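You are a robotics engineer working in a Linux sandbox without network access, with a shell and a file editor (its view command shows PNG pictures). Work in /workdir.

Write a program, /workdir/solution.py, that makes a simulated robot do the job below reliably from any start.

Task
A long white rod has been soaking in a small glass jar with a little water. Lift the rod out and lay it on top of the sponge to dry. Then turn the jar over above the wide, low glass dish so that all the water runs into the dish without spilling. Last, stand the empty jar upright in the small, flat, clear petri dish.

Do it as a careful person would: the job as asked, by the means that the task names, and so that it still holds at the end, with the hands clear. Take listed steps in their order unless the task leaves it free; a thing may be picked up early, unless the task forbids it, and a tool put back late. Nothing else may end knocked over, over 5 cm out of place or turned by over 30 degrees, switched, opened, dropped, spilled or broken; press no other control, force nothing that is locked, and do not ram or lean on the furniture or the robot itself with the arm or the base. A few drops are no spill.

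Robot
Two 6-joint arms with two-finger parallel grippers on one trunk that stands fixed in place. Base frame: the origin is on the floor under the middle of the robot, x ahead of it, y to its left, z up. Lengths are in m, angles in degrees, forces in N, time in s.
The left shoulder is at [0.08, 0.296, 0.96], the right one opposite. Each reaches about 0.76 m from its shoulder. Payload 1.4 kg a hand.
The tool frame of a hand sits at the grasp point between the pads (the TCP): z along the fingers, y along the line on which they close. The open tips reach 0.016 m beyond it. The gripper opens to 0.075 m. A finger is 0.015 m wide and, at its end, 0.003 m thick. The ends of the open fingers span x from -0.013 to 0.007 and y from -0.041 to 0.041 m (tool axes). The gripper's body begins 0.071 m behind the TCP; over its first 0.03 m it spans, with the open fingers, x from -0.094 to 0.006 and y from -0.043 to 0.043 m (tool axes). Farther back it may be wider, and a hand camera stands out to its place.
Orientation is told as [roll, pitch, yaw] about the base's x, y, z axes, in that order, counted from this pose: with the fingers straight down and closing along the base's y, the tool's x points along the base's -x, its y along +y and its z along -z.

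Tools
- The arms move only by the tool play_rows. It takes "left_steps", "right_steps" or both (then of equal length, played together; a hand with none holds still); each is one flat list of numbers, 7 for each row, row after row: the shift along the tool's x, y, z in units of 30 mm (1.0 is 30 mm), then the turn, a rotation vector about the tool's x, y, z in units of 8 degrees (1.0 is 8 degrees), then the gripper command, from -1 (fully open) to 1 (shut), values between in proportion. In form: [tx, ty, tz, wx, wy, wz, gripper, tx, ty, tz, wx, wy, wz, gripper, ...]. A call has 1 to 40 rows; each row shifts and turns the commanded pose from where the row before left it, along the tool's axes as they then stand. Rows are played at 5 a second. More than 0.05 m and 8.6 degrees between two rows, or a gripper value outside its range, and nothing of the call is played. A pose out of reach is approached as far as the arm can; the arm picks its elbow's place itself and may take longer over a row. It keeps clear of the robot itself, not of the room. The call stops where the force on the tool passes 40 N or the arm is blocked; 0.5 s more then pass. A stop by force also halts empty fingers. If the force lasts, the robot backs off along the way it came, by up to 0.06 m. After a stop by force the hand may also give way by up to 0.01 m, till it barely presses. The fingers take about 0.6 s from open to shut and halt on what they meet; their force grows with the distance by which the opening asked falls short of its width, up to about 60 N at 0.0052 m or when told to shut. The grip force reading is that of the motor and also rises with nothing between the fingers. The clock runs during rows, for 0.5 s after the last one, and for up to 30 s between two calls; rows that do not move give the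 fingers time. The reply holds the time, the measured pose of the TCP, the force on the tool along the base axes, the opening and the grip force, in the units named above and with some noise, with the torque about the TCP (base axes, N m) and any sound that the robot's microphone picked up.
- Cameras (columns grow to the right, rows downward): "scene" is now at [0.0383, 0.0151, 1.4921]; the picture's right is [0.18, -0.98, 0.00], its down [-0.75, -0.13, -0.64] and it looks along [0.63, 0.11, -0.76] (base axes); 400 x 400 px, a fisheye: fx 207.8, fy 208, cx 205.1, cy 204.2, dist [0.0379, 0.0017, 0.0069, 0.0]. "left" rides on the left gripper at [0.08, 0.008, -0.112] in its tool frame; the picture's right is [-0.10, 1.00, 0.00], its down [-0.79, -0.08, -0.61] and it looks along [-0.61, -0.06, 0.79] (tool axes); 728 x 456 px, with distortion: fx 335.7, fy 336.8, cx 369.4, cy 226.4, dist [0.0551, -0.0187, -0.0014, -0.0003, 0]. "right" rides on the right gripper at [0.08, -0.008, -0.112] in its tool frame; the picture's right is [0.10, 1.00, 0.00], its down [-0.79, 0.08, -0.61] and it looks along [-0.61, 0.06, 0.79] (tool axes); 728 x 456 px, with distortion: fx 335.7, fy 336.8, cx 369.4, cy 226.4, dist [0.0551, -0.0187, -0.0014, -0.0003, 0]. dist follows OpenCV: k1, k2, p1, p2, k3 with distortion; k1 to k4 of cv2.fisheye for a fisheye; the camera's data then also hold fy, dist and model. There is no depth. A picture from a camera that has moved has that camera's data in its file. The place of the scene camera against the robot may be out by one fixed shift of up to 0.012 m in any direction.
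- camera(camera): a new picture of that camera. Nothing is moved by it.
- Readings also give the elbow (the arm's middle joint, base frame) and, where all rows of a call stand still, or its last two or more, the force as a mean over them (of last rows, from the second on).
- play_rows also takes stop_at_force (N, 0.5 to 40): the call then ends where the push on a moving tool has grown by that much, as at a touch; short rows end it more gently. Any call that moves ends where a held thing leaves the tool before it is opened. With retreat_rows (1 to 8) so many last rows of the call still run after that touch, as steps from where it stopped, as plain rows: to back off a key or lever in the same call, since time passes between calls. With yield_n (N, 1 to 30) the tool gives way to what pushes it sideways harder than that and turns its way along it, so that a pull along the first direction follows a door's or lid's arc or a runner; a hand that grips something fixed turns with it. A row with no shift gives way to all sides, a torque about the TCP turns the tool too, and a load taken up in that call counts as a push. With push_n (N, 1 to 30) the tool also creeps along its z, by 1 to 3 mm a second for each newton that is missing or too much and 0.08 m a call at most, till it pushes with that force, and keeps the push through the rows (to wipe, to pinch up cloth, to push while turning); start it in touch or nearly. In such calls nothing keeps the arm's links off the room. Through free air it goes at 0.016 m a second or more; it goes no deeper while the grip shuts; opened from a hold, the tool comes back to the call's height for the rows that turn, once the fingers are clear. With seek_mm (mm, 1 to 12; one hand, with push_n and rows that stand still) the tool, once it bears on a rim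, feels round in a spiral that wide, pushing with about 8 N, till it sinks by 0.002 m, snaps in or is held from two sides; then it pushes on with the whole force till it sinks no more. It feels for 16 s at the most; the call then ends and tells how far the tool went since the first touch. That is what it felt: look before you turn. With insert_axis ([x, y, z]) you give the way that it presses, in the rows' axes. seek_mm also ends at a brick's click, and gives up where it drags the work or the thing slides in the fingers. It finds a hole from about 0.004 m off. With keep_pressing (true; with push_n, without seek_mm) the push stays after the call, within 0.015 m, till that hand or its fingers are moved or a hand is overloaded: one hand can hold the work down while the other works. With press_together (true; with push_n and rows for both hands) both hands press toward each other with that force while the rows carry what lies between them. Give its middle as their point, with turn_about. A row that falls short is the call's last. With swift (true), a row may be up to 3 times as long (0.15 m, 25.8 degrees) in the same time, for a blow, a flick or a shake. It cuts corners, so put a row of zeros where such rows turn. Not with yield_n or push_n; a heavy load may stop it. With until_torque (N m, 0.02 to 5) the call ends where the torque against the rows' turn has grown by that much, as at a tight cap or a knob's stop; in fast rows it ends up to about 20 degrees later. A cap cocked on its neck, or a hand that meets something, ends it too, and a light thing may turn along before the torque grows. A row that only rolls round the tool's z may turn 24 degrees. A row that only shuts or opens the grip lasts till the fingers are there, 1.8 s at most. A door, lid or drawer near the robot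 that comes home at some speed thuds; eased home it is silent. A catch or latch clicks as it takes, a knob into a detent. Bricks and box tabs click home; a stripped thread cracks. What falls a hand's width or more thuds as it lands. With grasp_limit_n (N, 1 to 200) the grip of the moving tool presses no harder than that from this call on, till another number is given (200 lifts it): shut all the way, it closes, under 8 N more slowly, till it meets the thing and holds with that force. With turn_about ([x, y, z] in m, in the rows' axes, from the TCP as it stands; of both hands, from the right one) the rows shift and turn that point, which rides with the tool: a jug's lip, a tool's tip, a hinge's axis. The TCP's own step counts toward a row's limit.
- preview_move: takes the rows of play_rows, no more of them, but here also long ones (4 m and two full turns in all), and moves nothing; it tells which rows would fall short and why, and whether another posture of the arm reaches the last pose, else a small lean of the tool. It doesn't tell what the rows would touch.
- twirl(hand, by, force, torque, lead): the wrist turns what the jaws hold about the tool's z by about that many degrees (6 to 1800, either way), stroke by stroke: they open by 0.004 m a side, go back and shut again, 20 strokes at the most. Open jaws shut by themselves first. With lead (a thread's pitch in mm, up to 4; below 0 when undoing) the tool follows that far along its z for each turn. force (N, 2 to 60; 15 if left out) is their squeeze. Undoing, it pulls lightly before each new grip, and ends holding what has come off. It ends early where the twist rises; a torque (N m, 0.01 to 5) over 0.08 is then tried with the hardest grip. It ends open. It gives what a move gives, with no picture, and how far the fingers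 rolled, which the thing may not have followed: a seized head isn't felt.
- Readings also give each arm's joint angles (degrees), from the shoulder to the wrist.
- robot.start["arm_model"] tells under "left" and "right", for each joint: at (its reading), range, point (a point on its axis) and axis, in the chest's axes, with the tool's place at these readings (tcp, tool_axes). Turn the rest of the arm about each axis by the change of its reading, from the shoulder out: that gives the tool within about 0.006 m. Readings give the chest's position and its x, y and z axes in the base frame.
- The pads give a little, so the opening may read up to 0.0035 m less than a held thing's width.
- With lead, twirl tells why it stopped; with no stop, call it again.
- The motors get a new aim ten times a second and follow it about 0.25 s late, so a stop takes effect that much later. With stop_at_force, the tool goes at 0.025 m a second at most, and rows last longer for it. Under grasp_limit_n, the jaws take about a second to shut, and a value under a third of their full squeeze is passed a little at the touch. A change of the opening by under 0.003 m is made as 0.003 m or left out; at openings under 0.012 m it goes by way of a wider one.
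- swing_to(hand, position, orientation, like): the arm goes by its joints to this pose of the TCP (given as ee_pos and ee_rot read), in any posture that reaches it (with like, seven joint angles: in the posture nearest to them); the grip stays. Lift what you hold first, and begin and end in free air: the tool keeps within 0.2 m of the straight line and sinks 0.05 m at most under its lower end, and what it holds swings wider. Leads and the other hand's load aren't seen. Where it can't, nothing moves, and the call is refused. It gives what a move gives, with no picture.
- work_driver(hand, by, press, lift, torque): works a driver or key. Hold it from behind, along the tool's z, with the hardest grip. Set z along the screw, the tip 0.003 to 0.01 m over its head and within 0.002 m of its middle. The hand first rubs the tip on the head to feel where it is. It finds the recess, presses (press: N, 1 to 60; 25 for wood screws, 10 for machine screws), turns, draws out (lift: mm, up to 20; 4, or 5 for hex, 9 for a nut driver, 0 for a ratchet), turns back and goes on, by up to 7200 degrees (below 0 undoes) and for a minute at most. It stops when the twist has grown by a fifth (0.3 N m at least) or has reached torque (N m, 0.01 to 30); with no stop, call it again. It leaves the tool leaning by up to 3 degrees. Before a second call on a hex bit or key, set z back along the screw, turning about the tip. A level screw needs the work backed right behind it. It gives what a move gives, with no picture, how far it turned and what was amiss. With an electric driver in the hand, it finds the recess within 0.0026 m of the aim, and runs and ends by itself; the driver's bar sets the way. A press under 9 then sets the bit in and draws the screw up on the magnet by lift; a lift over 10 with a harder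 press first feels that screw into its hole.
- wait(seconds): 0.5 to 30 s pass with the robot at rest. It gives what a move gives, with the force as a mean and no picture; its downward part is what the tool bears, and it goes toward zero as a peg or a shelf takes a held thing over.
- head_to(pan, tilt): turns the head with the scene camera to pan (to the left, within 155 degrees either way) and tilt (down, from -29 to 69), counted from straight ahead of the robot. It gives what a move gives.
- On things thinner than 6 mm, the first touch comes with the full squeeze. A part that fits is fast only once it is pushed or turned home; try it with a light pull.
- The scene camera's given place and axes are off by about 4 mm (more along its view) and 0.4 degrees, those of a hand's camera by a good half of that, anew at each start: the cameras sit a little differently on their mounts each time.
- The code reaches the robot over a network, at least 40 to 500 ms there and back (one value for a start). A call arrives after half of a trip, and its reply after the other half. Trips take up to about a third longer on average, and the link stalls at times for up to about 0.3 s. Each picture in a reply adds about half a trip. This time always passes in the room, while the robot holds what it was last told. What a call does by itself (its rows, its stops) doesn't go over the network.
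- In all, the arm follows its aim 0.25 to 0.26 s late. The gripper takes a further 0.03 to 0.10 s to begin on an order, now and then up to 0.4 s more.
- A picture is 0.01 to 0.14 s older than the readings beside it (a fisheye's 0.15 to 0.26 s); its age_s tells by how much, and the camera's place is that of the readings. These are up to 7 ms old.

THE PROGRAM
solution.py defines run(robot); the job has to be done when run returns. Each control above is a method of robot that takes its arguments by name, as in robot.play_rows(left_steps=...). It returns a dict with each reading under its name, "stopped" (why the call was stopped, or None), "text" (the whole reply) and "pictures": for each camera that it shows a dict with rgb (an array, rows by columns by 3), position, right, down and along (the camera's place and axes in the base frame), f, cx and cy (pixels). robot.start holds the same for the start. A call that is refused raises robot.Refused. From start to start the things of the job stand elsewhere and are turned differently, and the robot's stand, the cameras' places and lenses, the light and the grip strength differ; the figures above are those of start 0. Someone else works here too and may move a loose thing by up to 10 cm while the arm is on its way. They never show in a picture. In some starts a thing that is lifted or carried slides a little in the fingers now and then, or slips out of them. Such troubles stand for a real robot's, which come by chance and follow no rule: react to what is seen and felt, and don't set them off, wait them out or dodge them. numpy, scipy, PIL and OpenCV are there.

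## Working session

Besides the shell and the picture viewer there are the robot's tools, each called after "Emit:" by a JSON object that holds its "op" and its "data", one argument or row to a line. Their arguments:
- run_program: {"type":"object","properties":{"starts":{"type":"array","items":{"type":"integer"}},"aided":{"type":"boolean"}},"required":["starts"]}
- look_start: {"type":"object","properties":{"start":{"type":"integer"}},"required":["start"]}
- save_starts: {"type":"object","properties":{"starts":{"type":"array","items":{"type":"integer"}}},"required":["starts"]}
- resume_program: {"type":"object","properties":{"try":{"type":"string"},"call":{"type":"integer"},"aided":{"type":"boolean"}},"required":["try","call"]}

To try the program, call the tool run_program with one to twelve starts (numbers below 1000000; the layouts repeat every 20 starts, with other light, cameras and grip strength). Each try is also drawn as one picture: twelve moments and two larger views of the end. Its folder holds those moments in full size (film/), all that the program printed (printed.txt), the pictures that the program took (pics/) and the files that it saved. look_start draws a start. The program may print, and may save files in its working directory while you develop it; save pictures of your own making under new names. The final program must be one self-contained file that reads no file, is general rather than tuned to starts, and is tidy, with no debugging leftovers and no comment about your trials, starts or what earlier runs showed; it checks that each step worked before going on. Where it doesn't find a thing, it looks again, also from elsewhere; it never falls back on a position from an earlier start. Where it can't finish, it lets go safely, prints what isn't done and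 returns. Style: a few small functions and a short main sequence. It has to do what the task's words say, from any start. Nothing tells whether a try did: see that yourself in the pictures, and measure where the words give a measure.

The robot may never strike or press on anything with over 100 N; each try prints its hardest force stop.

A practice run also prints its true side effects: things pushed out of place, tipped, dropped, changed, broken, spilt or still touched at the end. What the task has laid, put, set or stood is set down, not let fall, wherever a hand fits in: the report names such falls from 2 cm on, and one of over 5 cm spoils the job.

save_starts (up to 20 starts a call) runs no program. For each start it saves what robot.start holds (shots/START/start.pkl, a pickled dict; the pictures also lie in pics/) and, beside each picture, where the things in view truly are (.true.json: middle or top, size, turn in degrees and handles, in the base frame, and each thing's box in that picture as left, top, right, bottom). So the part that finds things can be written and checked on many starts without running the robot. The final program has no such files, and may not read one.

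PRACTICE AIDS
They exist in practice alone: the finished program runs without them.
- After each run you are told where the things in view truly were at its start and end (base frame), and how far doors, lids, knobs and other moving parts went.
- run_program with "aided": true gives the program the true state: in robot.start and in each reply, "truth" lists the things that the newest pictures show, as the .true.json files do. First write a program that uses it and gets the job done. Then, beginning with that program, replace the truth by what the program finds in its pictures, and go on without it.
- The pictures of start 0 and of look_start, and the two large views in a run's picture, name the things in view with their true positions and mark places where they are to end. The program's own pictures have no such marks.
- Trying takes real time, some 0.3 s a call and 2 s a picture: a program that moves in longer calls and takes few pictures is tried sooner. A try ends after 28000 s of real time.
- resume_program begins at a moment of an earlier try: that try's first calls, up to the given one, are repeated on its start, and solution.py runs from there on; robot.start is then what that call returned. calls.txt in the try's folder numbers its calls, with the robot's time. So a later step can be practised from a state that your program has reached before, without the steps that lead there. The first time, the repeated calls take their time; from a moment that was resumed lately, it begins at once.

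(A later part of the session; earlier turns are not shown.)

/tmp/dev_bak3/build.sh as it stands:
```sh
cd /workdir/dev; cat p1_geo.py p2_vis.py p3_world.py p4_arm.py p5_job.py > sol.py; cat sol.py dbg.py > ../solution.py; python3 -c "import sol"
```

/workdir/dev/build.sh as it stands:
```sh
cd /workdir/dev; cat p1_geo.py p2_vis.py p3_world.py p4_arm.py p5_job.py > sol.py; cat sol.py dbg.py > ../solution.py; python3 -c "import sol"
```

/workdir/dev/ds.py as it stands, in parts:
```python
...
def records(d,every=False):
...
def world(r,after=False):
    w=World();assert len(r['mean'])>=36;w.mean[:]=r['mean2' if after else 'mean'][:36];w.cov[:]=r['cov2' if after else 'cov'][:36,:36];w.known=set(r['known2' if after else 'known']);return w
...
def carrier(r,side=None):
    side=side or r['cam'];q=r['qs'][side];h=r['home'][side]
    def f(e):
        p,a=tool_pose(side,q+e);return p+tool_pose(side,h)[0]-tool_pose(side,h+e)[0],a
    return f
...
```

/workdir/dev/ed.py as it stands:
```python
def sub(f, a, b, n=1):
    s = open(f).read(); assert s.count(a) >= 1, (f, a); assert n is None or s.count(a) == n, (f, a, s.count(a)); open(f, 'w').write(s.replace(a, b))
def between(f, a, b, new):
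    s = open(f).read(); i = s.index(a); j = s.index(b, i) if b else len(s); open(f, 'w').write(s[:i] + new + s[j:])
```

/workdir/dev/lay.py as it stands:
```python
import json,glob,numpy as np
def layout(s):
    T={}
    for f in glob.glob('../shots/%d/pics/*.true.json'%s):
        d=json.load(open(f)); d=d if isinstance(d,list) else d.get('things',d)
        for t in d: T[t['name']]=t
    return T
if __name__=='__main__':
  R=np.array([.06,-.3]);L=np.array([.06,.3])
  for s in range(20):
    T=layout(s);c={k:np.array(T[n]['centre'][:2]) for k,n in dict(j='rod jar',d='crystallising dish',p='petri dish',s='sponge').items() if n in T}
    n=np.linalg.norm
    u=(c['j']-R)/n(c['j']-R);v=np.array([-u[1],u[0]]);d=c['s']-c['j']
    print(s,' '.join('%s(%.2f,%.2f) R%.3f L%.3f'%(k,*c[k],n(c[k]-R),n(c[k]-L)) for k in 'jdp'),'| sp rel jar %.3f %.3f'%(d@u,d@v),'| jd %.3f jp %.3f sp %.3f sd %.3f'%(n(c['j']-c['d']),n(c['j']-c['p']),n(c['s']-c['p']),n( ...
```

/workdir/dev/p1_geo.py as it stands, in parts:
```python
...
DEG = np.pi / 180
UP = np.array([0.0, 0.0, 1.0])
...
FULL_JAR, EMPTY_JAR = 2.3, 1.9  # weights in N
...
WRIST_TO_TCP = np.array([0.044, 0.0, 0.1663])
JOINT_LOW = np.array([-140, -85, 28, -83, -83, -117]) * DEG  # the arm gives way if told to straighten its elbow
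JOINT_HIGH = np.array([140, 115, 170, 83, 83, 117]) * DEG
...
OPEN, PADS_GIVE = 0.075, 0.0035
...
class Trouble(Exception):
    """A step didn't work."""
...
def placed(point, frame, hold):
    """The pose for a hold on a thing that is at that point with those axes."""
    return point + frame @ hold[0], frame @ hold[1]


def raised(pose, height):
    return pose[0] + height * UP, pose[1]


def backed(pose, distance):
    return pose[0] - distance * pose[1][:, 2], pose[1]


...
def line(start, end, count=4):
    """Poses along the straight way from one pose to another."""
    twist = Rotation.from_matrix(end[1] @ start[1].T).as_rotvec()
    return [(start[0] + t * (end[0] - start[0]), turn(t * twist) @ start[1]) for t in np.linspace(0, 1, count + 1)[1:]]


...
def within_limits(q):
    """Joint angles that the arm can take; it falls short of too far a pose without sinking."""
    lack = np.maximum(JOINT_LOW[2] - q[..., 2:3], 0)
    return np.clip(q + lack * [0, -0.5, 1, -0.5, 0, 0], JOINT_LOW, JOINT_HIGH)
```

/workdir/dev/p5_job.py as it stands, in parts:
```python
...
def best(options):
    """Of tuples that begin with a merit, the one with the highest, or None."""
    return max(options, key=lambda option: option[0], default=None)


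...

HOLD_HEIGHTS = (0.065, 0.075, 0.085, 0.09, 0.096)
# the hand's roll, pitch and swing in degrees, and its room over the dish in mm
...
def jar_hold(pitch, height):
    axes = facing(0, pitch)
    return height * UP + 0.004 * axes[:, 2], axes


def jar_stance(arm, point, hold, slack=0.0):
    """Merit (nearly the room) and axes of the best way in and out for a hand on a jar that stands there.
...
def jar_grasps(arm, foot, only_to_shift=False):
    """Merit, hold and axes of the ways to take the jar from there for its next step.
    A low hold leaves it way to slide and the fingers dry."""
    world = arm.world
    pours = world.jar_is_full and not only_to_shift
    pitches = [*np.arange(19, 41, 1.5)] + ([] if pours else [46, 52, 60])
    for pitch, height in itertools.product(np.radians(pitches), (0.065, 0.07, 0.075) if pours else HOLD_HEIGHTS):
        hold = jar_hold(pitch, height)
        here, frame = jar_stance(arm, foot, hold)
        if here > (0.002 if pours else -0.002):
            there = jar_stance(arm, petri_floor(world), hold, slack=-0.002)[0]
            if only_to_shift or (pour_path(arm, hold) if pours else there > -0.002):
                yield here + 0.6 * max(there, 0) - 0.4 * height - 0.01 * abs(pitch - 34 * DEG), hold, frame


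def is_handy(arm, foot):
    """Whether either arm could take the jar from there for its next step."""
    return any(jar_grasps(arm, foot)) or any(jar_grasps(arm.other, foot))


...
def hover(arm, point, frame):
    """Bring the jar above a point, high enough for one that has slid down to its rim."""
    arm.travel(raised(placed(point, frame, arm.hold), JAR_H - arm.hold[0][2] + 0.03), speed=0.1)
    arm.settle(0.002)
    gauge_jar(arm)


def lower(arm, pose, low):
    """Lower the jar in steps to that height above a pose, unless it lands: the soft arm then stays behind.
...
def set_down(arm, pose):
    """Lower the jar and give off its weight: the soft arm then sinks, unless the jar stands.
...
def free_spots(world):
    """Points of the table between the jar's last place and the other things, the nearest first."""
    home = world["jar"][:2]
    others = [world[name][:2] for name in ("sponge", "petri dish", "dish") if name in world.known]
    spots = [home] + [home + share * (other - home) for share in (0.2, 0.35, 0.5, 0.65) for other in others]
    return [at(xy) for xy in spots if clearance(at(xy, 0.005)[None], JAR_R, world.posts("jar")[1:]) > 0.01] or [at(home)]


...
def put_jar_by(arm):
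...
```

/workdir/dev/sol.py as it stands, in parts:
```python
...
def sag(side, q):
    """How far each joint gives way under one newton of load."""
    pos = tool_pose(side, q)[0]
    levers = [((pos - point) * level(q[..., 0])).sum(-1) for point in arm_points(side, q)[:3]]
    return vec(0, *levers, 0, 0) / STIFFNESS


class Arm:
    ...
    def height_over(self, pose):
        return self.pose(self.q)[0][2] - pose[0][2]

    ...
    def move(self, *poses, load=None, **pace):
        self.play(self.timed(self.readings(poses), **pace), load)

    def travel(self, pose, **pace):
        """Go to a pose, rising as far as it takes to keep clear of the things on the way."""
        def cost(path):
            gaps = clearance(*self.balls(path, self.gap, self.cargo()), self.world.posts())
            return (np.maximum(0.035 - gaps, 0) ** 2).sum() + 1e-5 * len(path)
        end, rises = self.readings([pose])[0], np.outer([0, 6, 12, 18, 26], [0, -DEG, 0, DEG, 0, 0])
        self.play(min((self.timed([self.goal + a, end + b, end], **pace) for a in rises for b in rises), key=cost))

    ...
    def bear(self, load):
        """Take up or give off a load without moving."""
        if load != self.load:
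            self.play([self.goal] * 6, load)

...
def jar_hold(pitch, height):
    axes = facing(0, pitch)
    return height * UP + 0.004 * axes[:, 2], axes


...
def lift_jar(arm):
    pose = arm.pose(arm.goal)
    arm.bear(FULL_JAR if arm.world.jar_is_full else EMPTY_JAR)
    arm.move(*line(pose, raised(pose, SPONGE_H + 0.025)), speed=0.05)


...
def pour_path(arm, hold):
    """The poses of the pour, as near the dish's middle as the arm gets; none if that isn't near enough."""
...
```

```bash
cd /workdir/dev; python3 - <<'E'
from ed import *
f='p5_job.py'
between(f,'def set_down','def release_jar','''def set_down(arm, pose):
    """Lower the jar, give off its weight and press lightly: the soft arm then sinks, unless the jar stands.
    Returns how far above the pose it stands."""
    height, weight = lower(arm, pose, 0.0), arm.load
    for _ in range(6):
        arm.move(raised(pose, height), speed=0.015)
        before = arm.height_over(pose)
        arm.bear(-1.0)
        height = arm.height_over(pose)
        if before - height < 0.01:
            arm.bear(0.0)
            return height
        arm.bear(weight)
    raise Trouble("the jar didn't come to stand")


''')
E
sh build.sh
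cat > t_el.py <<'E'
def test(arm, arms):
    arm.load = EMPTY_JAR; arm.world.jar_is_full = False
    plans = [(*jar_stance(arm, point, arm.hold, slack=0.01), point) for point in free_spots(arm.world)]
    _, frame, point = next((plan for plan in plans if plan[0] > -0.003 and is_handy(arm, plan[2])), best(plans))
    arm.goal = arm.q - EMPTY_JAR * 0 * sag('left', arm.q)
    here = arm.pose(arm.goal)
    for el in (28, 32, 28, 32, 35):
        JOINT_LOW[2] = el * DEG
        arm.trim = np.zeros(6)
        hover(arm, point, frame)
        z = []
        pose = placed(point, frame, arm.hold)
        for h in np.arange(0.07, 0.02, -0.008):
            arm.move(raised(pose, h), speed=0.03)
            z.append(round((arm.height_over(pose) - h) * 1e3))
        print(el, z)
        arm.travel(here, speed=0.1)
    JOINT_LOW[2] = 28 * DEG
    put_jar_by(arm)
E
python3 mkres.py 041_start3 75 left t_el.py
```

```text
(no output)
```

Emit:
{"op": "resume_program", "data": {
  "try": "041_start3",
  "call": 75,
  "aided": true
}}

```text
start 3: the program ran to its end; ended at 462 s after 77 calls; force stops 0; side effects: none; picture: runs/043_start3/film.png
truly, at the start (base frame, m): white stirring rod middle [0.686, 0.007, 0.98], turned -45.0 degrees; sponge middle [0.584, -0.048, 0.896]; rod jar middle [0.672, 0.021, 0.935], turned -45.0 degrees; crystallising dish middle [0.658, 0.223, 0.922], turned 50.0 degrees; petri dish middle [0.627, -0.176, 0.887], turned 38.0 degrees; lab wipes box middle [0.581, 0.504, 1.051], turned -56.0 degrees; masking tape roll middle [0.806, -0.22, 0.904], turned -45.0 degrees
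truly, at the end (base frame, m): white stirring rod middle [0.589, -0.052, 0.916], turned 49.0 degrees; sponge middle [0.584, -0.048, 0.896]; rod jar middle [0.67, 0.019, 0.935], turned -46.0 degrees; crystallising dish middle [0.658, 0.223, 0.922], turned 50.0 degrees; petri dish middle [0.627, -0.176, 0.887], turned 38.0 degrees; masking tape roll middle [0.806, -0.22, 0.904], turned -45.0 degrees
28 [3, -9, 6, -2, -9, -5, -9]
32 [3, 10, 2, 0, 8, 3, -2]
28 [10, -1, -9, 12, 6, 6, -3]
32 [3, 3, -1, 1, 2, -8, -3]
35 [2, 5, 1, 6, 1, -3, -9]
```

```bash
cd /workdir/dev; cat tp.py | head -50; cat tp3.py | head -60
```

```text
import time,sys
from sol import *
from lay import layout
np.set_printoptions(precision=3,suppress=True,linewidth=170)
class R: start={s+k:v for s,y in (('right',-.3),('left',.3)) for k,v in (('_ee_rot',[0,0,0]),('_ee_pos',[.3,y,.9]),('_finger_gap',.07))}
def setup(s):
    T=layout(s);w=World()
    for k,n in {'dish':'crystallising dish','petri dish':'petri dish'}.items(): w.put(k,T[n]['centre'][:2])
    w.put('jar',[*T['rod jar']['centre'][:2],0]);w.put('sponge',[*T['sponge']['centre'][:2],np.radians(T['sponge'].get('yaw') or 0)]);w.put('rod in jar',[0,0,-45*DEG,ROD_LEAN])
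    a,b=Arm(R,w,'right'),Arm(R,w,'left');a.other,b.other=b,a;return w,a,b
def desc(a,point,hold,frame):
    pose=placed(point,frame,hold);return 'p%.0f h%.3f sw%.0f'%(-np.degrees(np.arcsin(hold[1][2,2])),hold[0][2]-.004*hold[1][2,2],np.degrees(bearing(frame[:,0])-a.toward(point)))
if __name__=='__main__':
  for s in map(int,sys.argv[1:]) if sys.argv[1:] else range(20):
    t=time.time();w,a,l=setup(s)
    g=best(rod_grasps(a,'rod in jar'));row='%d rod %s'%(s,np.degrees(a.readings([g[1]])[0]).round().astype(int))
    a.holding,a.hold='rod',g[2];w.known.discard('rod in jar');top=at(w['sponge'],.036)
    m,fr=best(rod_layings(a,top,'sponge'));row+=' lay m%.1f az%.0f %s'%(m,np.degrees(bearing(fr[:,0])),np.degrees(a.readings([placed(top,fr,a.hold)])[0]).round().astype(int))
    a.holding=None;w.put('rod on sponge',[0,0,0,0,bearing(fr[:,0])])
    for arm,full in ((a,True),(l,True),(a,False)):
        w.jar_is_full=full;p=best(jar_grasps(arm,at(w['jar'])))
        if not p: row+=' | %s none'%arm.side;continue
        here=jar_stance(arm,at(w['jar']),p[1]);there=jar_stance(arm,petri_floor(w),p[1])
        row+=' | %s %s here %.0f there %.0f'%(arm.side,desc(arm,at(w['jar']),p[1],p[2]),here[0]*1e3,there[0]*1e3)
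        if full: path=pour_path(arm,p[1]);row+=' n%d'%len(path)
        if there[0]>.005:break
    print(row,'%.0fs'%(time.time()-t))
"""feasibility of the plan when one thing is moved by up to 10 cm"""
from tp import *
import sys
rng=np.random.default_rng(int(sys.argv[1]))
def overlap(w,name):
    r={'jar':JAR_R,'dish':DISH_R,'petri dish':PETRI_R,'sponge':.05}[name]
    return clearance(at(w[name],.005)[None],r,[p for p in w.posts(name,'rod in jar','rod on sponge')[1:]])<.015
for it in range(int(sys.argv[2])):
    s=rng.integers(20);t=time.time()
    while 1:
        w,a,l=setup(s);name=rng.choice(['jar','dish','petri dish','sponge']);d=rng.uniform(.04,.1)*level(rng.uniform(0,7))[:2]
        v=w[name];v[:2]+=d;w[name]=v
        if not overlap(w,name):break
    row='%d %s %s R%.2f L%.2f'%(s,name,v[:2].round(2),*[np.hypot(*(v[:2]-ARM_BASE[k][:2])) for k in('right','left')])
    ok=False
    for arm in (a,l):
        g=best(rod_grasps(arm,'rod in jar'))
        if not g: continue
        arm.holding,arm.hold='rod',g[2];w.known.discard('rod in jar');top=at(w['sponge'],.036)
        p=best(rod_layings(arm,top,'sponge'));arm.holding=None
        if p: ok=True;break
        w.known.add('rod in jar');row+=' [lay fails %s]'%arm.side
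    if not ok: print(row,'ROD FAIL',flush=True);continue
    w.put('rod on sponge',[0,0,0,0,bearing(p[1][:,0])]);foot=at(w['jar']);bad=False
    for full in (True,False):
        w.jar_is_full=full
        if is_handy(a,foot): continue
        row+=' relay(%s)'%('full' if full else 'empty');done=False
        for arm in (a,l):
            p=best(jar_grasps(arm,foot,True))
            if not p: continue
            arm.hold=p[1]
            for pt in free_spots(w):
                if jar_stance(arm,pt,arm.hold,slack=.01)[0]>-.003 and is_handy(a,pt): foot=pt;done=True;break
            if done: w['jar']=*foot[:2],0;break
        if not done: row+=' FAIL';break
    print(row,'%.0fs'%(time.time()-t),flush=True)
```

```bash
cd /workdir/dev; (python3 tp.py 2 3 17 > /tmp/a28.txt &) ; sed -i 's/\[-140, -85, 28,/[-140, -85, 31,/' p1_geo.py; sleep 2; sh build.sh; python3 tp.py > /tmp/a31.txt; sed 's/rod \[[^]]*\] lay//; s/\[[^]]*\]//' /tmp/a28.txt; echo; sed 's/rod \[[^]]*\] lay//; s/\[[^]]*\]//' /tmp/a31.txt
```

```text
2  m1.9 az-50  | right p40 h0.065 sw-0 here 16 there -1000 n10 | left p37 h0.075 sw5 here 8 there -1000 n9 | right p26 h0.090 sw-15 here 14 there 7 9s
3  m2.5 az-40  | right none | left p34 h0.065 sw0 here 16 there -1000 n9 | right p28 h0.090 sw5 here 15 there 16 5s
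17  m2.6 az-50  | right p33 h0.075 sw0 here 12 there 16 n10 2s

0  m2.4 az100  | right p40 h0.065 sw0 here 16 there 16 n10 3s
1  m3.9 az-40  | right p34 h0.065 sw-0 here 16 there 16 n10 7s
2  m1.9 az-50  | right p40 h0.065 sw-0 here 16 there -1000 n10 | left p37 h0.075 sw5 here 8 there -1000 n9 | right p26 h0.085 sw-15 here 14 there 2 8s
3  m2.5 az-40  | right none | left p34 h0.065 sw0 here 16 there -1000 n9 | right p26 h0.096 sw5 here 15 there 16 4s
4  m3.9 az-40  | right p34 h0.065 sw-0 here 16 there 16 n10 6s
5  m1.9 az110  | right p40 h0.065 sw-0 here 14 there 16 n10 3s
6  m3.9 az-40  | right p37 h0.065 sw0 here 16 there 16 n10 4s
7  m2.0 az100  | right p40 h0.065 sw-0 here 16 there 16 n10 4s
8  m3.1 az90  | right p37 h0.070 sw0 here 16 there 16 n10 4s
9  m3.4 az150  | right p38 h0.065 sw-0 here 16 there 16 n10 5s
10  m3.9 az-30  | right p34 h0.065 sw-0 here 16 there 16 n10 7s
11  m3.9 az-30  | right p34 h0.065 sw-0 here 16 there 16 n10 6s
12  m2.1 az-40  | right p40 h0.065 sw5 here 15 there 16 n10 3s
13  m2.7 az-40  | right p38 h0.065 sw0 here 16 there 16 n10 3s
14  m3.9 az-40  | right p34 h0.065 sw-0 here 16 there 16 n10 7s
15  m3.9 az-30  | right p34 h0.065 sw0 here 16 there 16 n10 6s
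16  m2.9 az-50  | right p38 h0.065 sw0 here 16 there 16 n10 3s
17  m2.6 az-50  | right p33 h0.075 sw0 here 12 there 16 n10 2s
18  m3.8 az-50  | right p34 h0.065 sw-0 here 16 there 16 n10 7s
19  m3.7 az150  | right p37 h0.065 sw0 here 16 there 16 n10 3s
```

```bash
cd /workdir/dev; sed -i 's/\[-140, -85, 31,/[-140, -85, 28,/' p1_geo.py; python3 - <<'E'
from ed import *
sub('p1_geo.py','''    """Joint angles that the arm can take; it falls short of too far a pose without sinking."""
    lack = np.maximum(JOINT_LOW[2] - q[..., 2:3], 0)''','''    """Joint angles that the arm can take steadily; it falls short of too far a pose without sinking."""
    lack = np.maximum(JOINT_LOW[2] + 3 * DEG - q[..., 2:3], 0)''')
E
sh build.sh
cat > t_sl.py <<'E'
def test(arm, arms):
    arm.load = FULL_JAR
    arm.goal = arm.aim + FULL_JAR * sag(arm.side, arm.aim)
    arm.opening = OPENING
    path = pour_path(arm, arm.hold)
    try:
        if STRAIGHT:
            pose = arm.pose(arm.goal)
            arm.move(*line(pose, raised(pose, 0.065)), speed=0.05)
        arm.travel(backed(raised(path[0], 0.03), 0.05), speed=0.1)
    except Trouble: pass
    r = arm.robot.wait(seconds=1)
    print(r['right_finger_gap'], r['right_finger_force'], r['right_ee_pos'], [(t['centre'], t.get('tilt')) for t in r.get('truth', []) if t['name'] == 'rod jar'])
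E
(cat t_sl.py; echo "OPENING=0.0595;STRAIGHT=0") > /tmp/t.py; python3 mkres.py 041_start5 63 right /tmp/t.py
```

```text
(no output)
```

Emit:
{"op": "resume_program", "data": {
  "try": "041_start5",
  "call": 63,
  "aided": true
}}

```text
start 5: the program ran to its end; ended at 167 s after 3 calls; force stops 0; side effects: none; picture: runs/044_start5/film.png
truly, at the start (base frame, m): white stirring rod middle [0.651, -0.029, 0.98], turned -45.0 degrees; sponge middle [0.515, -0.084, 0.896]; rod jar middle [0.636, -0.014, 0.935], turned -45.0 degrees; crystallising dish middle [0.602, 0.195, 0.922], turned -37.0 degrees; petri dish middle [0.632, -0.16, 0.887], turned -132.0 degrees; lab wipes box middle [0.545, 0.468, 1.051], turned -56.0 degrees; masking tape roll middle [0.771, -0.255, 0.904], turned -45.0 degrees
truly, at the end (base frame, m): white stirring rod middle [0.513, -0.083, 0.916], turned -170.0 degrees; sponge middle [0.515, -0.084, 0.896]; rod jar middle [0.618, -0.027, 0.935], turned -56.0 degrees; crystallising dish middle [0.602, 0.195, 0.922], turned -37.0 degrees; petri dish middle [0.632, -0.16, 0.887], turned -132.0 degrees; lab wipes box middle [0.545, 0.468, 1.051], turned -56.0 degrees; masking tape roll middle [0.771, -0.255, 0.904], turned -45.0 degrees
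trouble at 2 the right arm stopped: stopped in row 6 (right hand): the held thing left the tool; the commanded pose is now the measured one
0.0592 0.0 [0.6088, -0.0172, 1.1107] [([0.618, -0.027, 0.935], 0)]
```

```bash
cd /workdir/dev; (cat t_sl.py; echo "OPENING=0.0595;STRAIGHT=0") > /tmp/t.py; python3 mkres.py 041_start14 70 right /tmp/t.py
```

```text
(no output)
```

Emit:
{"op": "resume_program", "data": {
  "try": "041_start14",
  "call": 70,
  "aided": true
}}

```text
start 14: the program ran to its end; ended at 201 s after 3 calls; force stops 0; side effects: rod jar tipped; spilled 52 ml or g; something was spilt; picture: runs/045_start14/film.png
truly, at the start (base frame, m): white stirring rod middle [0.651, -0.029, 0.98], turned -45.0 degrees; sponge middle [0.501, 0.026, 0.896]; rod jar middle [0.636, -0.014, 0.935], turned -45.0 degrees; crystallising dish middle [0.593, 0.185, 0.922], turned 134.0 degrees; petri dish middle [0.555, -0.17, 0.887], turned 35.0 degrees; lab wipes box middle [0.545, 0.468, 1.051], turned -56.0 degrees; masking tape roll middle [0.771, -0.255, 0.904], turned -45.0 degrees
truly, at the end (base frame, m): white stirring rod middle [0.5, 0.03, 0.916], turned 41.0 degrees; sponge middle [0.502, 0.024, 0.896]; rod jar middle [0.699, 0.057, 0.913], turned -53.0 degrees; crystallising dish middle [0.593, 0.185, 0.922], turned 134.0 degrees; petri dish middle [0.555, -0.17, 0.887], turned 35.0 degrees; lab wipes box middle [0.545, 0.468, 1.051], turned -56.0 degrees
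trouble at 2 the right arm stopped: stopped in row 5 (right hand): the held thing left the tool; the commanded pose is now the measured one
0.0585 0.0 [0.61, 0.0164, 1.1079] [([0.699, 0.057, 0.913], 90)]
```

```bash
cd /workdir/dev; (cat t_sl.py; echo "OPENING=0.0595;STRAIGHT=1") > /tmp/t.py; python3 mkres.py 041_start14 70 right /tmp/t.py
```

```text
(no output)
```

Emit:
{"op": "resume_program", "data": {
  "try": "041_start14",
  "call": 70,
  "aided": true
}}

```text
start 14: the program ran to its end; ended at 201 s after 3 calls; force stops 0; side effects: rod jar tipped; spilled 51 ml or g; something was spilt; picture: runs/046_start14/film.png
truly, at the start (base frame, m): white stirring rod middle [0.651, -0.029, 0.98], turned -45.0 degrees; sponge middle [0.501, 0.026, 0.896]; rod jar middle [0.636, -0.014, 0.935], turned -45.0 degrees; crystallising dish middle [0.593, 0.185, 0.922], turned 134.0 degrees; petri dish middle [0.555, -0.17, 0.887], turned 35.0 degrees; lab wipes box middle [0.545, 0.468, 1.051], turned -56.0 degrees; masking tape roll middle [0.771, -0.255, 0.904], turned -45.0 degrees
truly, at the end (base frame, m): white stirring rod middle [0.5, 0.03, 0.916], turned 41.0 degrees; sponge middle [0.502, 0.024, 0.896]; rod jar middle [0.715, 0.045, 0.913], turned -57.0 degrees; crystallising dish middle [0.593, 0.185, 0.922], turned 134.0 degrees; petri dish middle [0.555, -0.17, 0.887], turned 35.0 degrees; lab wipes box middle [0.545, 0.468, 1.051], turned -56.0 degrees
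trouble at 2 the right arm stopped: stopped in row 6 (right hand): the held thing left the tool; the commanded pose is now the measured one
0.0585 0.0 [0.644, -0.0034, 1.0921] [([0.715, 0.045, 0.913], 90)]
```

View /workdir/runs/046_start14/film.png

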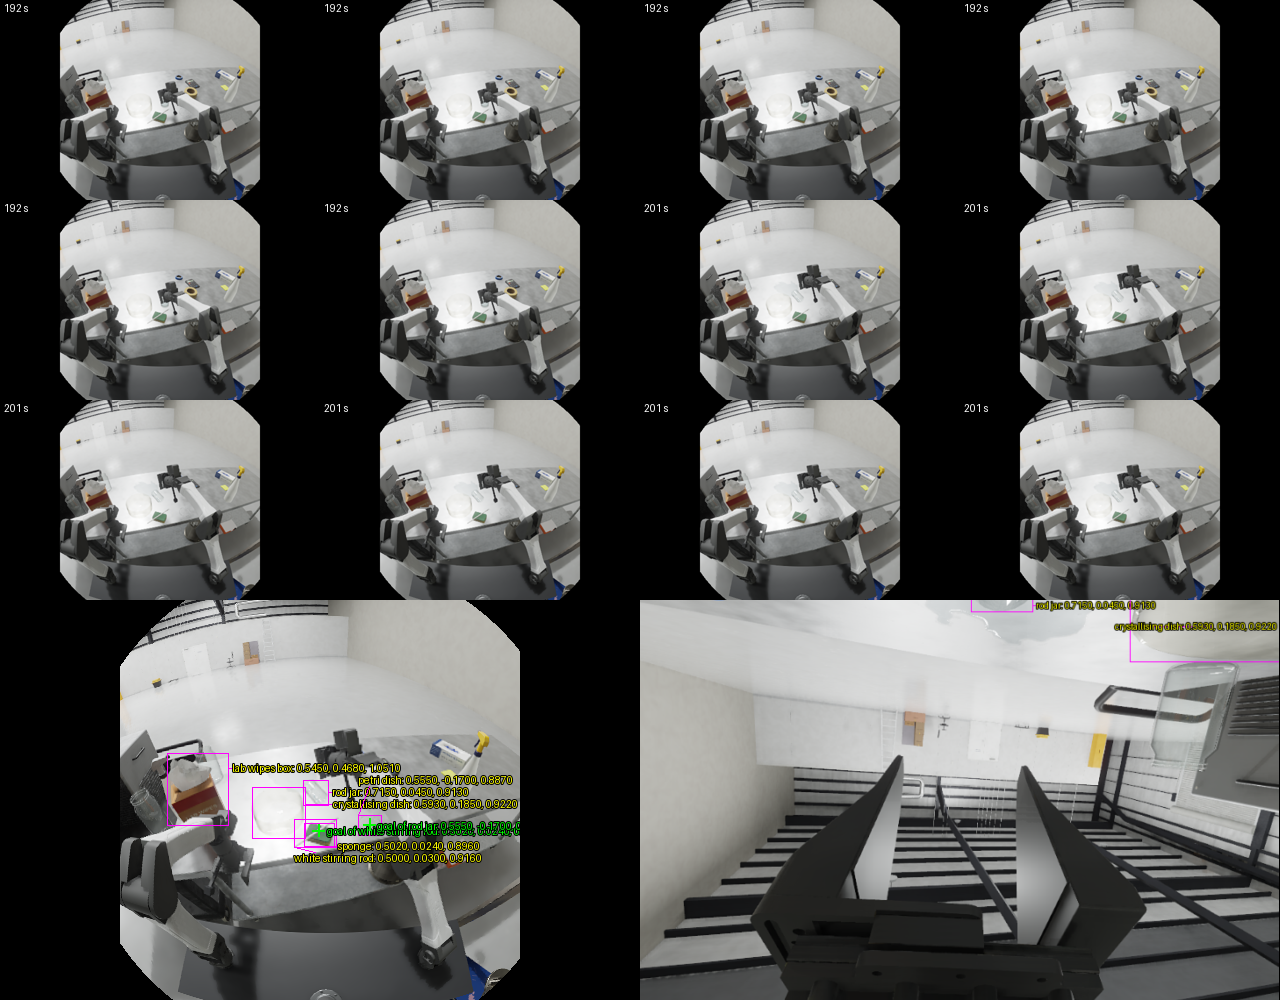

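```bash
cd /workdir/runs/046_start14; ls film | head -20; cat calls.txt | tail -5 | cut -c1-200; cat dbg.txt | cut -c1-160
```

```text
00_192s.png
01_192s.png
02_192s.png
03_192s.png
04_192s.png
05_192s.png
06_201s.png
07_201s.png
08_201s.png
09_201s.png
10_201s.png
11_201s.png
69 191.6 s play_rows
70 195.0 s play_rows
71 197.8 s play_rows
72 198.9 s swing_to
73 200.7 s wait
== 1 195.0 _run>test
    ~ 1 rod jar [0.715, 0.045, 0.913] tilt 90
    ! 1 stopped in row 6 (right hand): the held thing left the tool; the commanded pose is now the measured one
TROUBLE 2 the right arm stopped: stopped in row 6 (right hand): the held thing left the tool; the commanded pose is now the measured one
```

```bash
cd /workdir/dev; cat > t_sl.py <<'E'
def test(arm, arms):
    arm.load = FULL_JAR
    arm.goal = arm.aim + FULL_JAR * sag(arm.side, arm.aim)
    arm.opening = OPENING
    path = pour_path(arm, arm.hold)
    r = arm.robot.play_rows(right_steps=[0, 0, 0, 0, 0, 0, 1 - 2 * OPENING / OPEN] * 2, grasp_limit_n=LIMIT)
    print(r['right_finger_gap'], r['right_finger_force'], r['stopped'])
    try:
        if STRAIGHT:
            pose = arm.pose(arm.goal)
            arm.move(*line(pose, raised(pose, 0.065)), speed=0.05)
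        arm.travel(backed(raised(path[0], 0.03), 0.05), speed=0.1)
    except Trouble: pass
    r = arm.robot.wait(seconds=1)
    print(r['right_finger_gap'], r['right_finger_force'], r['right_ee_pos'], [(t['centre'], t.get('tilt')) for t in r.get('truth', []) if t['name'] == 'rod jar'])
E
(cat t_sl.py; echo "OPENING=0.061;STRAIGHT=0;LIMIT=15") > /tmp/t.py; python3 mkres.py 041_start14 70 right /tmp/t.py
```

```text
(no output)
```

Emit:
{"op": "resume_program", "data": {
  "try": "041_start14",
  "call": 70,
  "aided": true
}}

```text
start 14: the program ran to its end; ended at 202 s after 4 calls; force stops 0; side effects: none; picture: runs/047_start14/film.png
truly, at the start (base frame, m): white stirring rod middle [0.651, -0.029, 0.98], turned -45.0 degrees; sponge middle [0.501, 0.026, 0.896]; rod jar middle [0.636, -0.014, 0.935], turned -45.0 degrees; crystallising dish middle [0.593, 0.185, 0.922], turned 134.0 degrees; petri dish middle [0.555, -0.17, 0.887], turned 35.0 degrees; lab wipes box middle [0.545, 0.468, 1.051], turned -56.0 degrees; masking tape roll middle [0.771, -0.255, 0.904], turned -45.0 degrees
truly, at the end (base frame, m): white stirring rod middle [0.5, 0.03, 0.916], turned 41.0 degrees; sponge middle [0.502, 0.024, 0.896]; rod jar middle [0.667, -0.001, 0.935], turned -75.0 degrees; crystallising dish middle [0.593, 0.185, 0.922], turned 134.0 degrees; petri dish middle [0.555, -0.17, 0.887], turned 35.0 degrees; lab wipes box middle [0.545, 0.468, 1.051], turned -56.0 degrees
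0.0629 11.6 None
trouble at 3 the right arm stopped: stopped in row 5 (right hand): the held thing left the tool; the commanded pose is now the measured one
0.0618 0.1 [0.6099, 0.0154, 1.1172] [([0.667, -0.001, 0.935], 0)]
```

```bash
cd /workdir/dev; cat > t_sl.py <<'E'
def test(arm, arms):
    arm.goal = arm.q
    pose = arm.pose(arm.goal)
    hold = jar_hold(-np.arcsin(pose[1][2, 2]), 0.065)
    arm.move(backed(pose, BACK))
    pose = arm.pose(arm.goal)
    arm.opening = OPENING
    r = arm.robot.play_rows(right_steps=[0, 0, 0, 0, 0, 0, 1 - 2 * OPENING / OPEN] * 5, grasp_limit_n=LIMIT)
    print(r['right_finger_gap'], r['right_finger_force'], r['stopped'])
    arm.holding, arm.hold = 'jar', backed(hold, BACK)
    arm.world.known.discard('jar')
    path = pour_path(arm, arm.hold)
    try:
        lift_jar(arm)
        print('lifted', arm.gap)
        arm.travel(backed(raised(path[0], 0.03), 0.05), speed=0.1)
    except Trouble: pass
    r = arm.robot.wait(seconds=1)
    print(r['right_finger_gap'], r['right_finger_force'], r['right_ee_pos'], [(t['centre'], t.get('tilt')) for t in r.get('truth', []) if t['name'] == 'rod jar'])
E
(cat t_sl.py; echo "OPENING=0.0;BACK=0.008;LIMIT=200") > /tmp/t.py; python3 mkres.py 041_start14 67 right /tmp/t.py
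```

```text
(no output)
```

Emit:
{"op": "resume_program", "data": {
  "try": "041_start14",
  "call": 67,
  "aided": true
}}

```text
start 14: the program ran to its end; ended at 201 s after 6 calls; force stops 0; side effects: none; picture: runs/048_start14/film.png
truly, at the start (base frame, m): white stirring rod middle [0.651, -0.029, 0.98], turned -45.0 degrees; sponge middle [0.501, 0.026, 0.896]; rod jar middle [0.636, -0.014, 0.935], turned -45.0 degrees; crystallising dish middle [0.593, 0.185, 0.922], turned 134.0 degrees; petri dish middle [0.555, -0.17, 0.887], turned 35.0 degrees; lab wipes box middle [0.545, 0.468, 1.051], turned -56.0 degrees; masking tape roll middle [0.771, -0.255, 0.904], turned -45.0 degrees
truly, at the end (base frame, m): white stirring rod middle [0.5, 0.03, 0.916], turned 41.0 degrees; sponge middle [0.502, 0.024, 0.896]; rod jar middle [0.654, -0.007, 0.935], turned -44.0 degrees; crystallising dish middle [0.593, 0.185, 0.922], turned 134.0 degrees; petri dish middle [0.555, -0.17, 0.887], turned 35.0 degrees; masking tape roll middle [0.771, -0.255, 0.904], turned -45.0 degrees; lab wipes box middle [0.545, 0.468, 1.051], turned -56.0 degrees; calculator middle [0.94, -0.315, 0.89], turned -65.0 degrees
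0.0625 53.2 None
trouble at 5 the right arm stopped: the jar slipped out
0.0 40.7 [0.6368, -0.0082, 1.0335] [([0.654, -0.007, 0.935], 0)]
```

```bash
cd /workdir/dev; cat > t_sl.py <<'E'
def test(arm, arms):
    arm.load = FULL_JAR
    arm.goal = arm.aim + FULL_JAR * sag(arm.side, arm.aim)
    arm.opening = OPENING
    path = pour_path(arm, arm.hold)
    r = arm.robot.play_rows(right_steps=[0, 0, 0, 0, 0, 0, 1 - 2 * OPENING / OPEN] * 2, grasp_limit_n=LIMIT)
    print(r['right_finger_gap'], r['right_finger_force'], r['stopped'])
    try:
        if STRAIGHT:
            pose = arm.pose(arm.goal)
            arm.move(*line(pose, raised(pose, 0.065)), speed=0.05)
        arm.travel(backed(raised(path[0], 0.03), 0.05), speed=0.1)
    except Trouble: pass
    r = arm.robot.wait(seconds=1)
    print(r['right_finger_gap'], r['right_finger_force'], r['right_ee_pos'], [(t['centre'], t.get('tilt')) for t in r.get('truth', []) if t['name'] == 'rod jar'])
E
(cat t_sl.py; echo "OPENING=0.0;STRAIGHT=0;LIMIT=15") > /tmp/t.py; python3 mkres.py 041_start14 70 right /tmp/t.py; python3 -c "import mujoco" 2>&1 | tail -1
```

```text
(no output)
```

Emit:
{"op": "resume_program", "data": {
  "try": "041_start14",
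  "call": 70,
  "aided": true
}}

```text
start 14: the program ran to its end; ended at 202 s after 4 calls; force stops 0; side effects: rod jar tipped; spilled 52 ml or g; something was spilt; picture: runs/049_start14/film.png
truly, at the start (base frame, m): white stirring rod middle [0.651, -0.029, 0.98], turned -45.0 degrees; sponge middle [0.501, 0.026, 0.896]; rod jar middle [0.636, -0.014, 0.935], turned -45.0 degrees; crystallising dish middle [0.593, 0.185, 0.922], turned 134.0 degrees; petri dish middle [0.555, -0.17, 0.887], turned 35.0 degrees; lab wipes box middle [0.545, 0.468, 1.051], turned -56.0 degrees; masking tape roll middle [0.771, -0.255, 0.904], turned -45.0 degrees
truly, at the end (base frame, m): white stirring rod middle [0.5, 0.03, 0.916], turned 41.0 degrees; sponge middle [0.502, 0.024, 0.896]; rod jar middle [0.691, 0.065, 0.913], turned -50.0 degrees; crystallising dish middle [0.593, 0.185, 0.922], turned 134.0 degrees; petri dish middle [0.555, -0.17, 0.887], turned 35.0 degrees; lab wipes box middle [0.545, 0.468, 1.051], turned -56.0 degrees
0.0629 16.6 None
trouble at 3 the right arm stopped: the jar slipped out
0.0 32.4 [0.5858, 0.02, 1.1237] [([0.691, 0.065, 0.913], 90)]
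```

```bash
cd /workdir/dev; (cat t_sl.py; echo "OPENING=0.0605;STRAIGHT=1;LIMIT=10") > /tmp/t.py; python3 mkres.py 041_start14 70 right /tmp/t.py
```

```text
(no output)
```

Emit:
{"op": "resume_program", "data": {
  "try": "041_start14",
  "call": 70,
  "aided": true
}}

```text
start 14: the program ran to its end; ended at 202 s after 4 calls; force stops 0; side effects: rod jar tipped; spilled 52 ml or g; something was spilt; picture: runs/050_start14/film.png
truly, at the start (base frame, m): white stirring rod middle [0.651, -0.029, 0.98], turned -45.0 degrees; sponge middle [0.501, 0.026, 0.896]; rod jar middle [0.636, -0.014, 0.935], turned -45.0 degrees; crystallising dish middle [0.593, 0.185, 0.922], turned 134.0 degrees; petri dish middle [0.555, -0.17, 0.887], turned 35.0 degrees; lab wipes box middle [0.545, 0.468, 1.051], turned -56.0 degrees; masking tape roll middle [0.771, -0.255, 0.904], turned -45.0 degrees
truly, at the end (base frame, m): white stirring rod middle [0.5, 0.03, 0.916], turned 41.0 degrees; sponge middle [0.502, 0.024, 0.896]; rod jar middle [0.709, 0.04, 0.912], turned -59.0 degrees; crystallising dish middle [0.593, 0.185, 0.922], turned 134.0 degrees; petri dish middle [0.555, -0.17, 0.887], turned 35.0 degrees; lab wipes box middle [0.545, 0.468, 1.051], turned -56.0 degrees
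0.0629 11.6 None
trouble at 3 the right arm stopped: stopped in row 7 (right hand): the held thing left the tool; the commanded pose is now the measured one
0.0611 0.0 [0.6448, -0.0034, 1.1005] [([0.709, 0.04, 0.912], 91)]
```

```bash
cd /workdir/dev; cat > sl3.py <<'E'
"""changes of the jar's place in the hand between calls, in the jar's frame (outward, left, up)"""
import sys,os
from ds import *
for d in sys.argv[1:]:
    last=None;out=''
    for r in records(d,True):
        side=[s for s in('left','right') if r['holds'][s][0]=='jar']
        if not side or r['gap'][side[0]]>.068 or r['gap'][side[0]]<.06: last=None;continue
        s=side[0]
        if r['name']!='play_rows' or not any(t['name']=='rod jar' for t in r['reply'].get('truth',[])): continue
        if last is None: e=world(r)[s];h=r['holds'][s][1]
        pos,axes=carrier(r,s)(e);fr=axes@h[1].T
        c=(np.array(r['T']['jar']['centre'])-pos)@fr*1e3;tl=np.degrees(np.arccos(fr[2,2]))
        if last is not None and np.abs(c-last[0]).max()>6.5:
            out+=' %d%s%s t%s/%.0f'%(r['n'],[x for x in r['stack'] if x in('lift_jar','pour','hover','set_down','lower','find')][0][:2],(c-last[0]).round().astype(int).tolist(),r['T']['jar']['tilt'],tl)
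        last=c,
    if out: print(d[8:].replace('_start','.'),out.replace(', ',','))
E
python3 sl3.py ../runs/037* ../runs/038* ../runs/039* ../runs/040* ../runs/041* 2>&1 | cut -c1-330
```

```text
Traceback (most recent call last):
  File "/workdir/dev/sl3.py", line 15, in <module>
    out+=' %d%s%s t%s/%.0f'%(r['n'],[x for x in r['stack'] if x in('lift_jar','pour','hover','set_down','lower','find')][0][:2],(c-last[0]).round().astype(int).tolist(),r['T']['jar']['tilt'],tl)
                                    ~~~~~~~~~~~~~~~~~~~~~~~~~~~~~~~~~~~~~~~~~~~~~~~~~~~~~~~~~~~~~~~~~~~~~~~~~~~~~~~~~~~~^^^
IndexError: list index out of range
```

```bash
cd /workdir/dev; sed -i "s/'lower','find')\]\[0\]/'lower','find','run','_run','empty_jar','put_jar_in_petri_dish','let_go')][0]/" sl3.py; python3 sl3.py ../runs/037* ../runs/038* ../runs/039* ../runs/040* ../runs/041* 2>&1 | cut -c1-330
```

```text
037.2  76po[-3,-1,-9] t5/5 133ho[3,-9,-3] t3/1 141pu[-2,1,-9] t3/1
037.22  74po[2,-5,8] t136/135 76po[0,2,-12] t12/5
037.23  72po[6,1,7] t3/3 80ho[-8,2,2] t1/1 81ho[-1,-1,-7] t1/1
037.26  87po[4,8,7] t44/45 93po[-13,3,-10] t8/8 94fi[7,-5,0] t15/15
037.3  69po[7,1,6] t3/3 78ho[-7,1,-6] t1/1
038.0  68po[-5,0,-9] t9/10
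038.1  72po[2,-7,3] t136/135 74po[-6,7,-8] t3/4
038.2  70po[2,-4,12] t136/135 72po[-2,-1,-9] t6/5
038.22  74po[-3,2,-12] t7/5
038.5  74po[-9,1,-14] t10/10
038.6  70po[4,-8,1] t135/135 72po[-6,10,-8] t7/8
038.7  71po[-2,-11,-1] t9/10
039.11  64em[-7,0,-39] t2/0 69po[-1,-9,0] t99/98 70po[8,-7,-1] t135/135 72po[-10,15,-5] t4/5
039.13  63po[2,7,2] t45/46 68po[-5,-4,-8] t9/9
039.14  66em[-6,0,-55] t3/0 72po[5,-8,1] t133/135 74po[-12,8,-9] t1/6
039.15  69po[1,9,5] t45/45 71po[6,-9,4] t95/96 75po[-12,7,-10] t4/4
039.18  69po[-1,0,-10] t6/3 93ho[2,1,-7] t2/3
039.19  63po[-1,-7,5] t97/97 64po[5,-7,1] t135/136 66po[-8,10,-12] t6/6
039.22  76po[-4,2,-7] t6/6
039.8  73po[-5,3,-8] t8/8
039.9  69po[4,-7,2] t135/135 71po[-11,7,-13] t6/6
040.11  126po[-10,10,-12] t5/4 127fi[3,-3,-7] t14/20
040.12  72po[1,4,-8] t7/8 73fi[1,0,7] t15/16
040.14  74po[7,-7,2] t96/98 75po[3,-10,9] t137/136 77po[-13,11,-22] t9/4 97ho[-5,3,-10] t3/7 104lo[2,-1,-7] t0/10
040.18  75po[-8,1,-10] t5/4
040.22  74po[-1,1,-12] t9/7
040.26  107li[-9,0,-37] t3/0
041.11  81po[6,3,7] t45/45 83po[0,-8,3] t97/98 84po[7,-7,-1] t135/135 86po[-12,12,-9] t5/4 108ho[1,1,-7] t2/3
041.2  72po[-2,1,-16] t9/7
041.22  73po[-2,1,-11] t8/4
041.26  98li[8,1,-62] t1/2 118po[0,8,-1] t44/45 124po[-5,-8,-9] t9/6 246fi[4,0,8] t17/17
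041.3  76ho[-6,1,-7] t2/2
041.5  63li[-7,0,-3] t0/0
```

```bash
cd /workdir/dev; python3 - <<'E'
from ed import *
f='p5_job.py'
sub(f,'(0.065, 0.07, 0.075) if pours else HOLD_HEIGHTS','HOLD_HEIGHTS[:5] if pours else HOLD_HEIGHTS')
sub(f,'HOLD_HEIGHTS = (0.065, 0.075, 0.085, 0.09, 0.096)','HOLD_HEIGHTS = (0.045, 0.055, 0.065, 0.07, 0.075, 0.085, 0.09, 0.096)')
sub(f,'return height * UP + 0.004 * axes[:, 2], axes','return height * UP, axes')
E
sed -i 's/-.004\*hold\[1\]\[2,2\]//' tp.py; sh build.sh; (python3 tp.py 0 1 2 3 4 5 6 7 8 9 > /tmp/a.txt &) ; python3 tp.py 10 11 12 13 14 15 16 17 18 19 > /tmp/b.txt; sleep 15; cat /tmp/a.txt /tmp/b.txt | sed 's/rod \[[^]]*\] lay//; s/\[[^]]*\]//'
```

```text
0  m2.6 az100  | right p40 h0.055 sw-5 here 14 there 16 n10 3s
1  m3.9 az-40  | right p34 h0.045 sw-0 here 16 there 16 n10 9s
2  m2.0 az-50  | right p34 h0.045 sw-15 here 10 there -1000 n10 | left p38 h0.075 sw5 here 11 there -1000 n9 | right p26 h0.096 sw-5 here 15 there 15 13s
3  m2.7 az-40  | right none | left p37 h0.045 sw0 here 16 there -1000 n9 | right p29 h0.085 sw0 here 16 there 16 7s
4  m3.9 az-40  | right p34 h0.045 sw5 here 15 there 16 n10 9s
5  m2.1 az110  | right p40 h0.065 sw-0 here 16 there 16 n10 5s
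6  m3.9 az-40  | right p34 h0.045 sw10 here 15 there 16 n10 6s
7  m2.2 az100  | right p38 h0.045 sw-30 here 10 there 13 n10 8s
8  m3.3 az90  | right p37 h0.065 sw0 here 16 there 16 n10 6s
9  m3.7 az150  | right p37 h0.045 sw10 here 15 there 16 n10 8s
10  m3.9 az-30  | right p36 h0.045 sw-0 here 16 there 16 n10 10s
11  m3.9 az-30  | right p34 h0.045 sw5 here 15 there 16 n10 9s
12  m2.3 az-40  | right p40 h0.065 sw-0 here 16 there 16 n10 5s
13  m2.9 az-40  | right p34 h0.045 sw25 here 13 there 16 n10 5s
14  m3.9 az-40  | right p34 h0.045 sw-0 here 16 there 16 n10 9s
15  m3.9 az-30  | right p34 h0.045 sw0 here 16 there 16 n10 8s
16  m3.1 az-50  | right p38 h0.045 sw25 here 13 there 16 n10 6s
17  m2.8 az-50  | right p34 h0.070 sw0 here 13 there 16 n10 4s
18  m3.8 az-50  | right p34 h0.045 sw-0 here 16 there 16 n10 10s
19  m3.8 az-40  | right p37 h0.045 sw5 here 15 there 16 n10 6s
```

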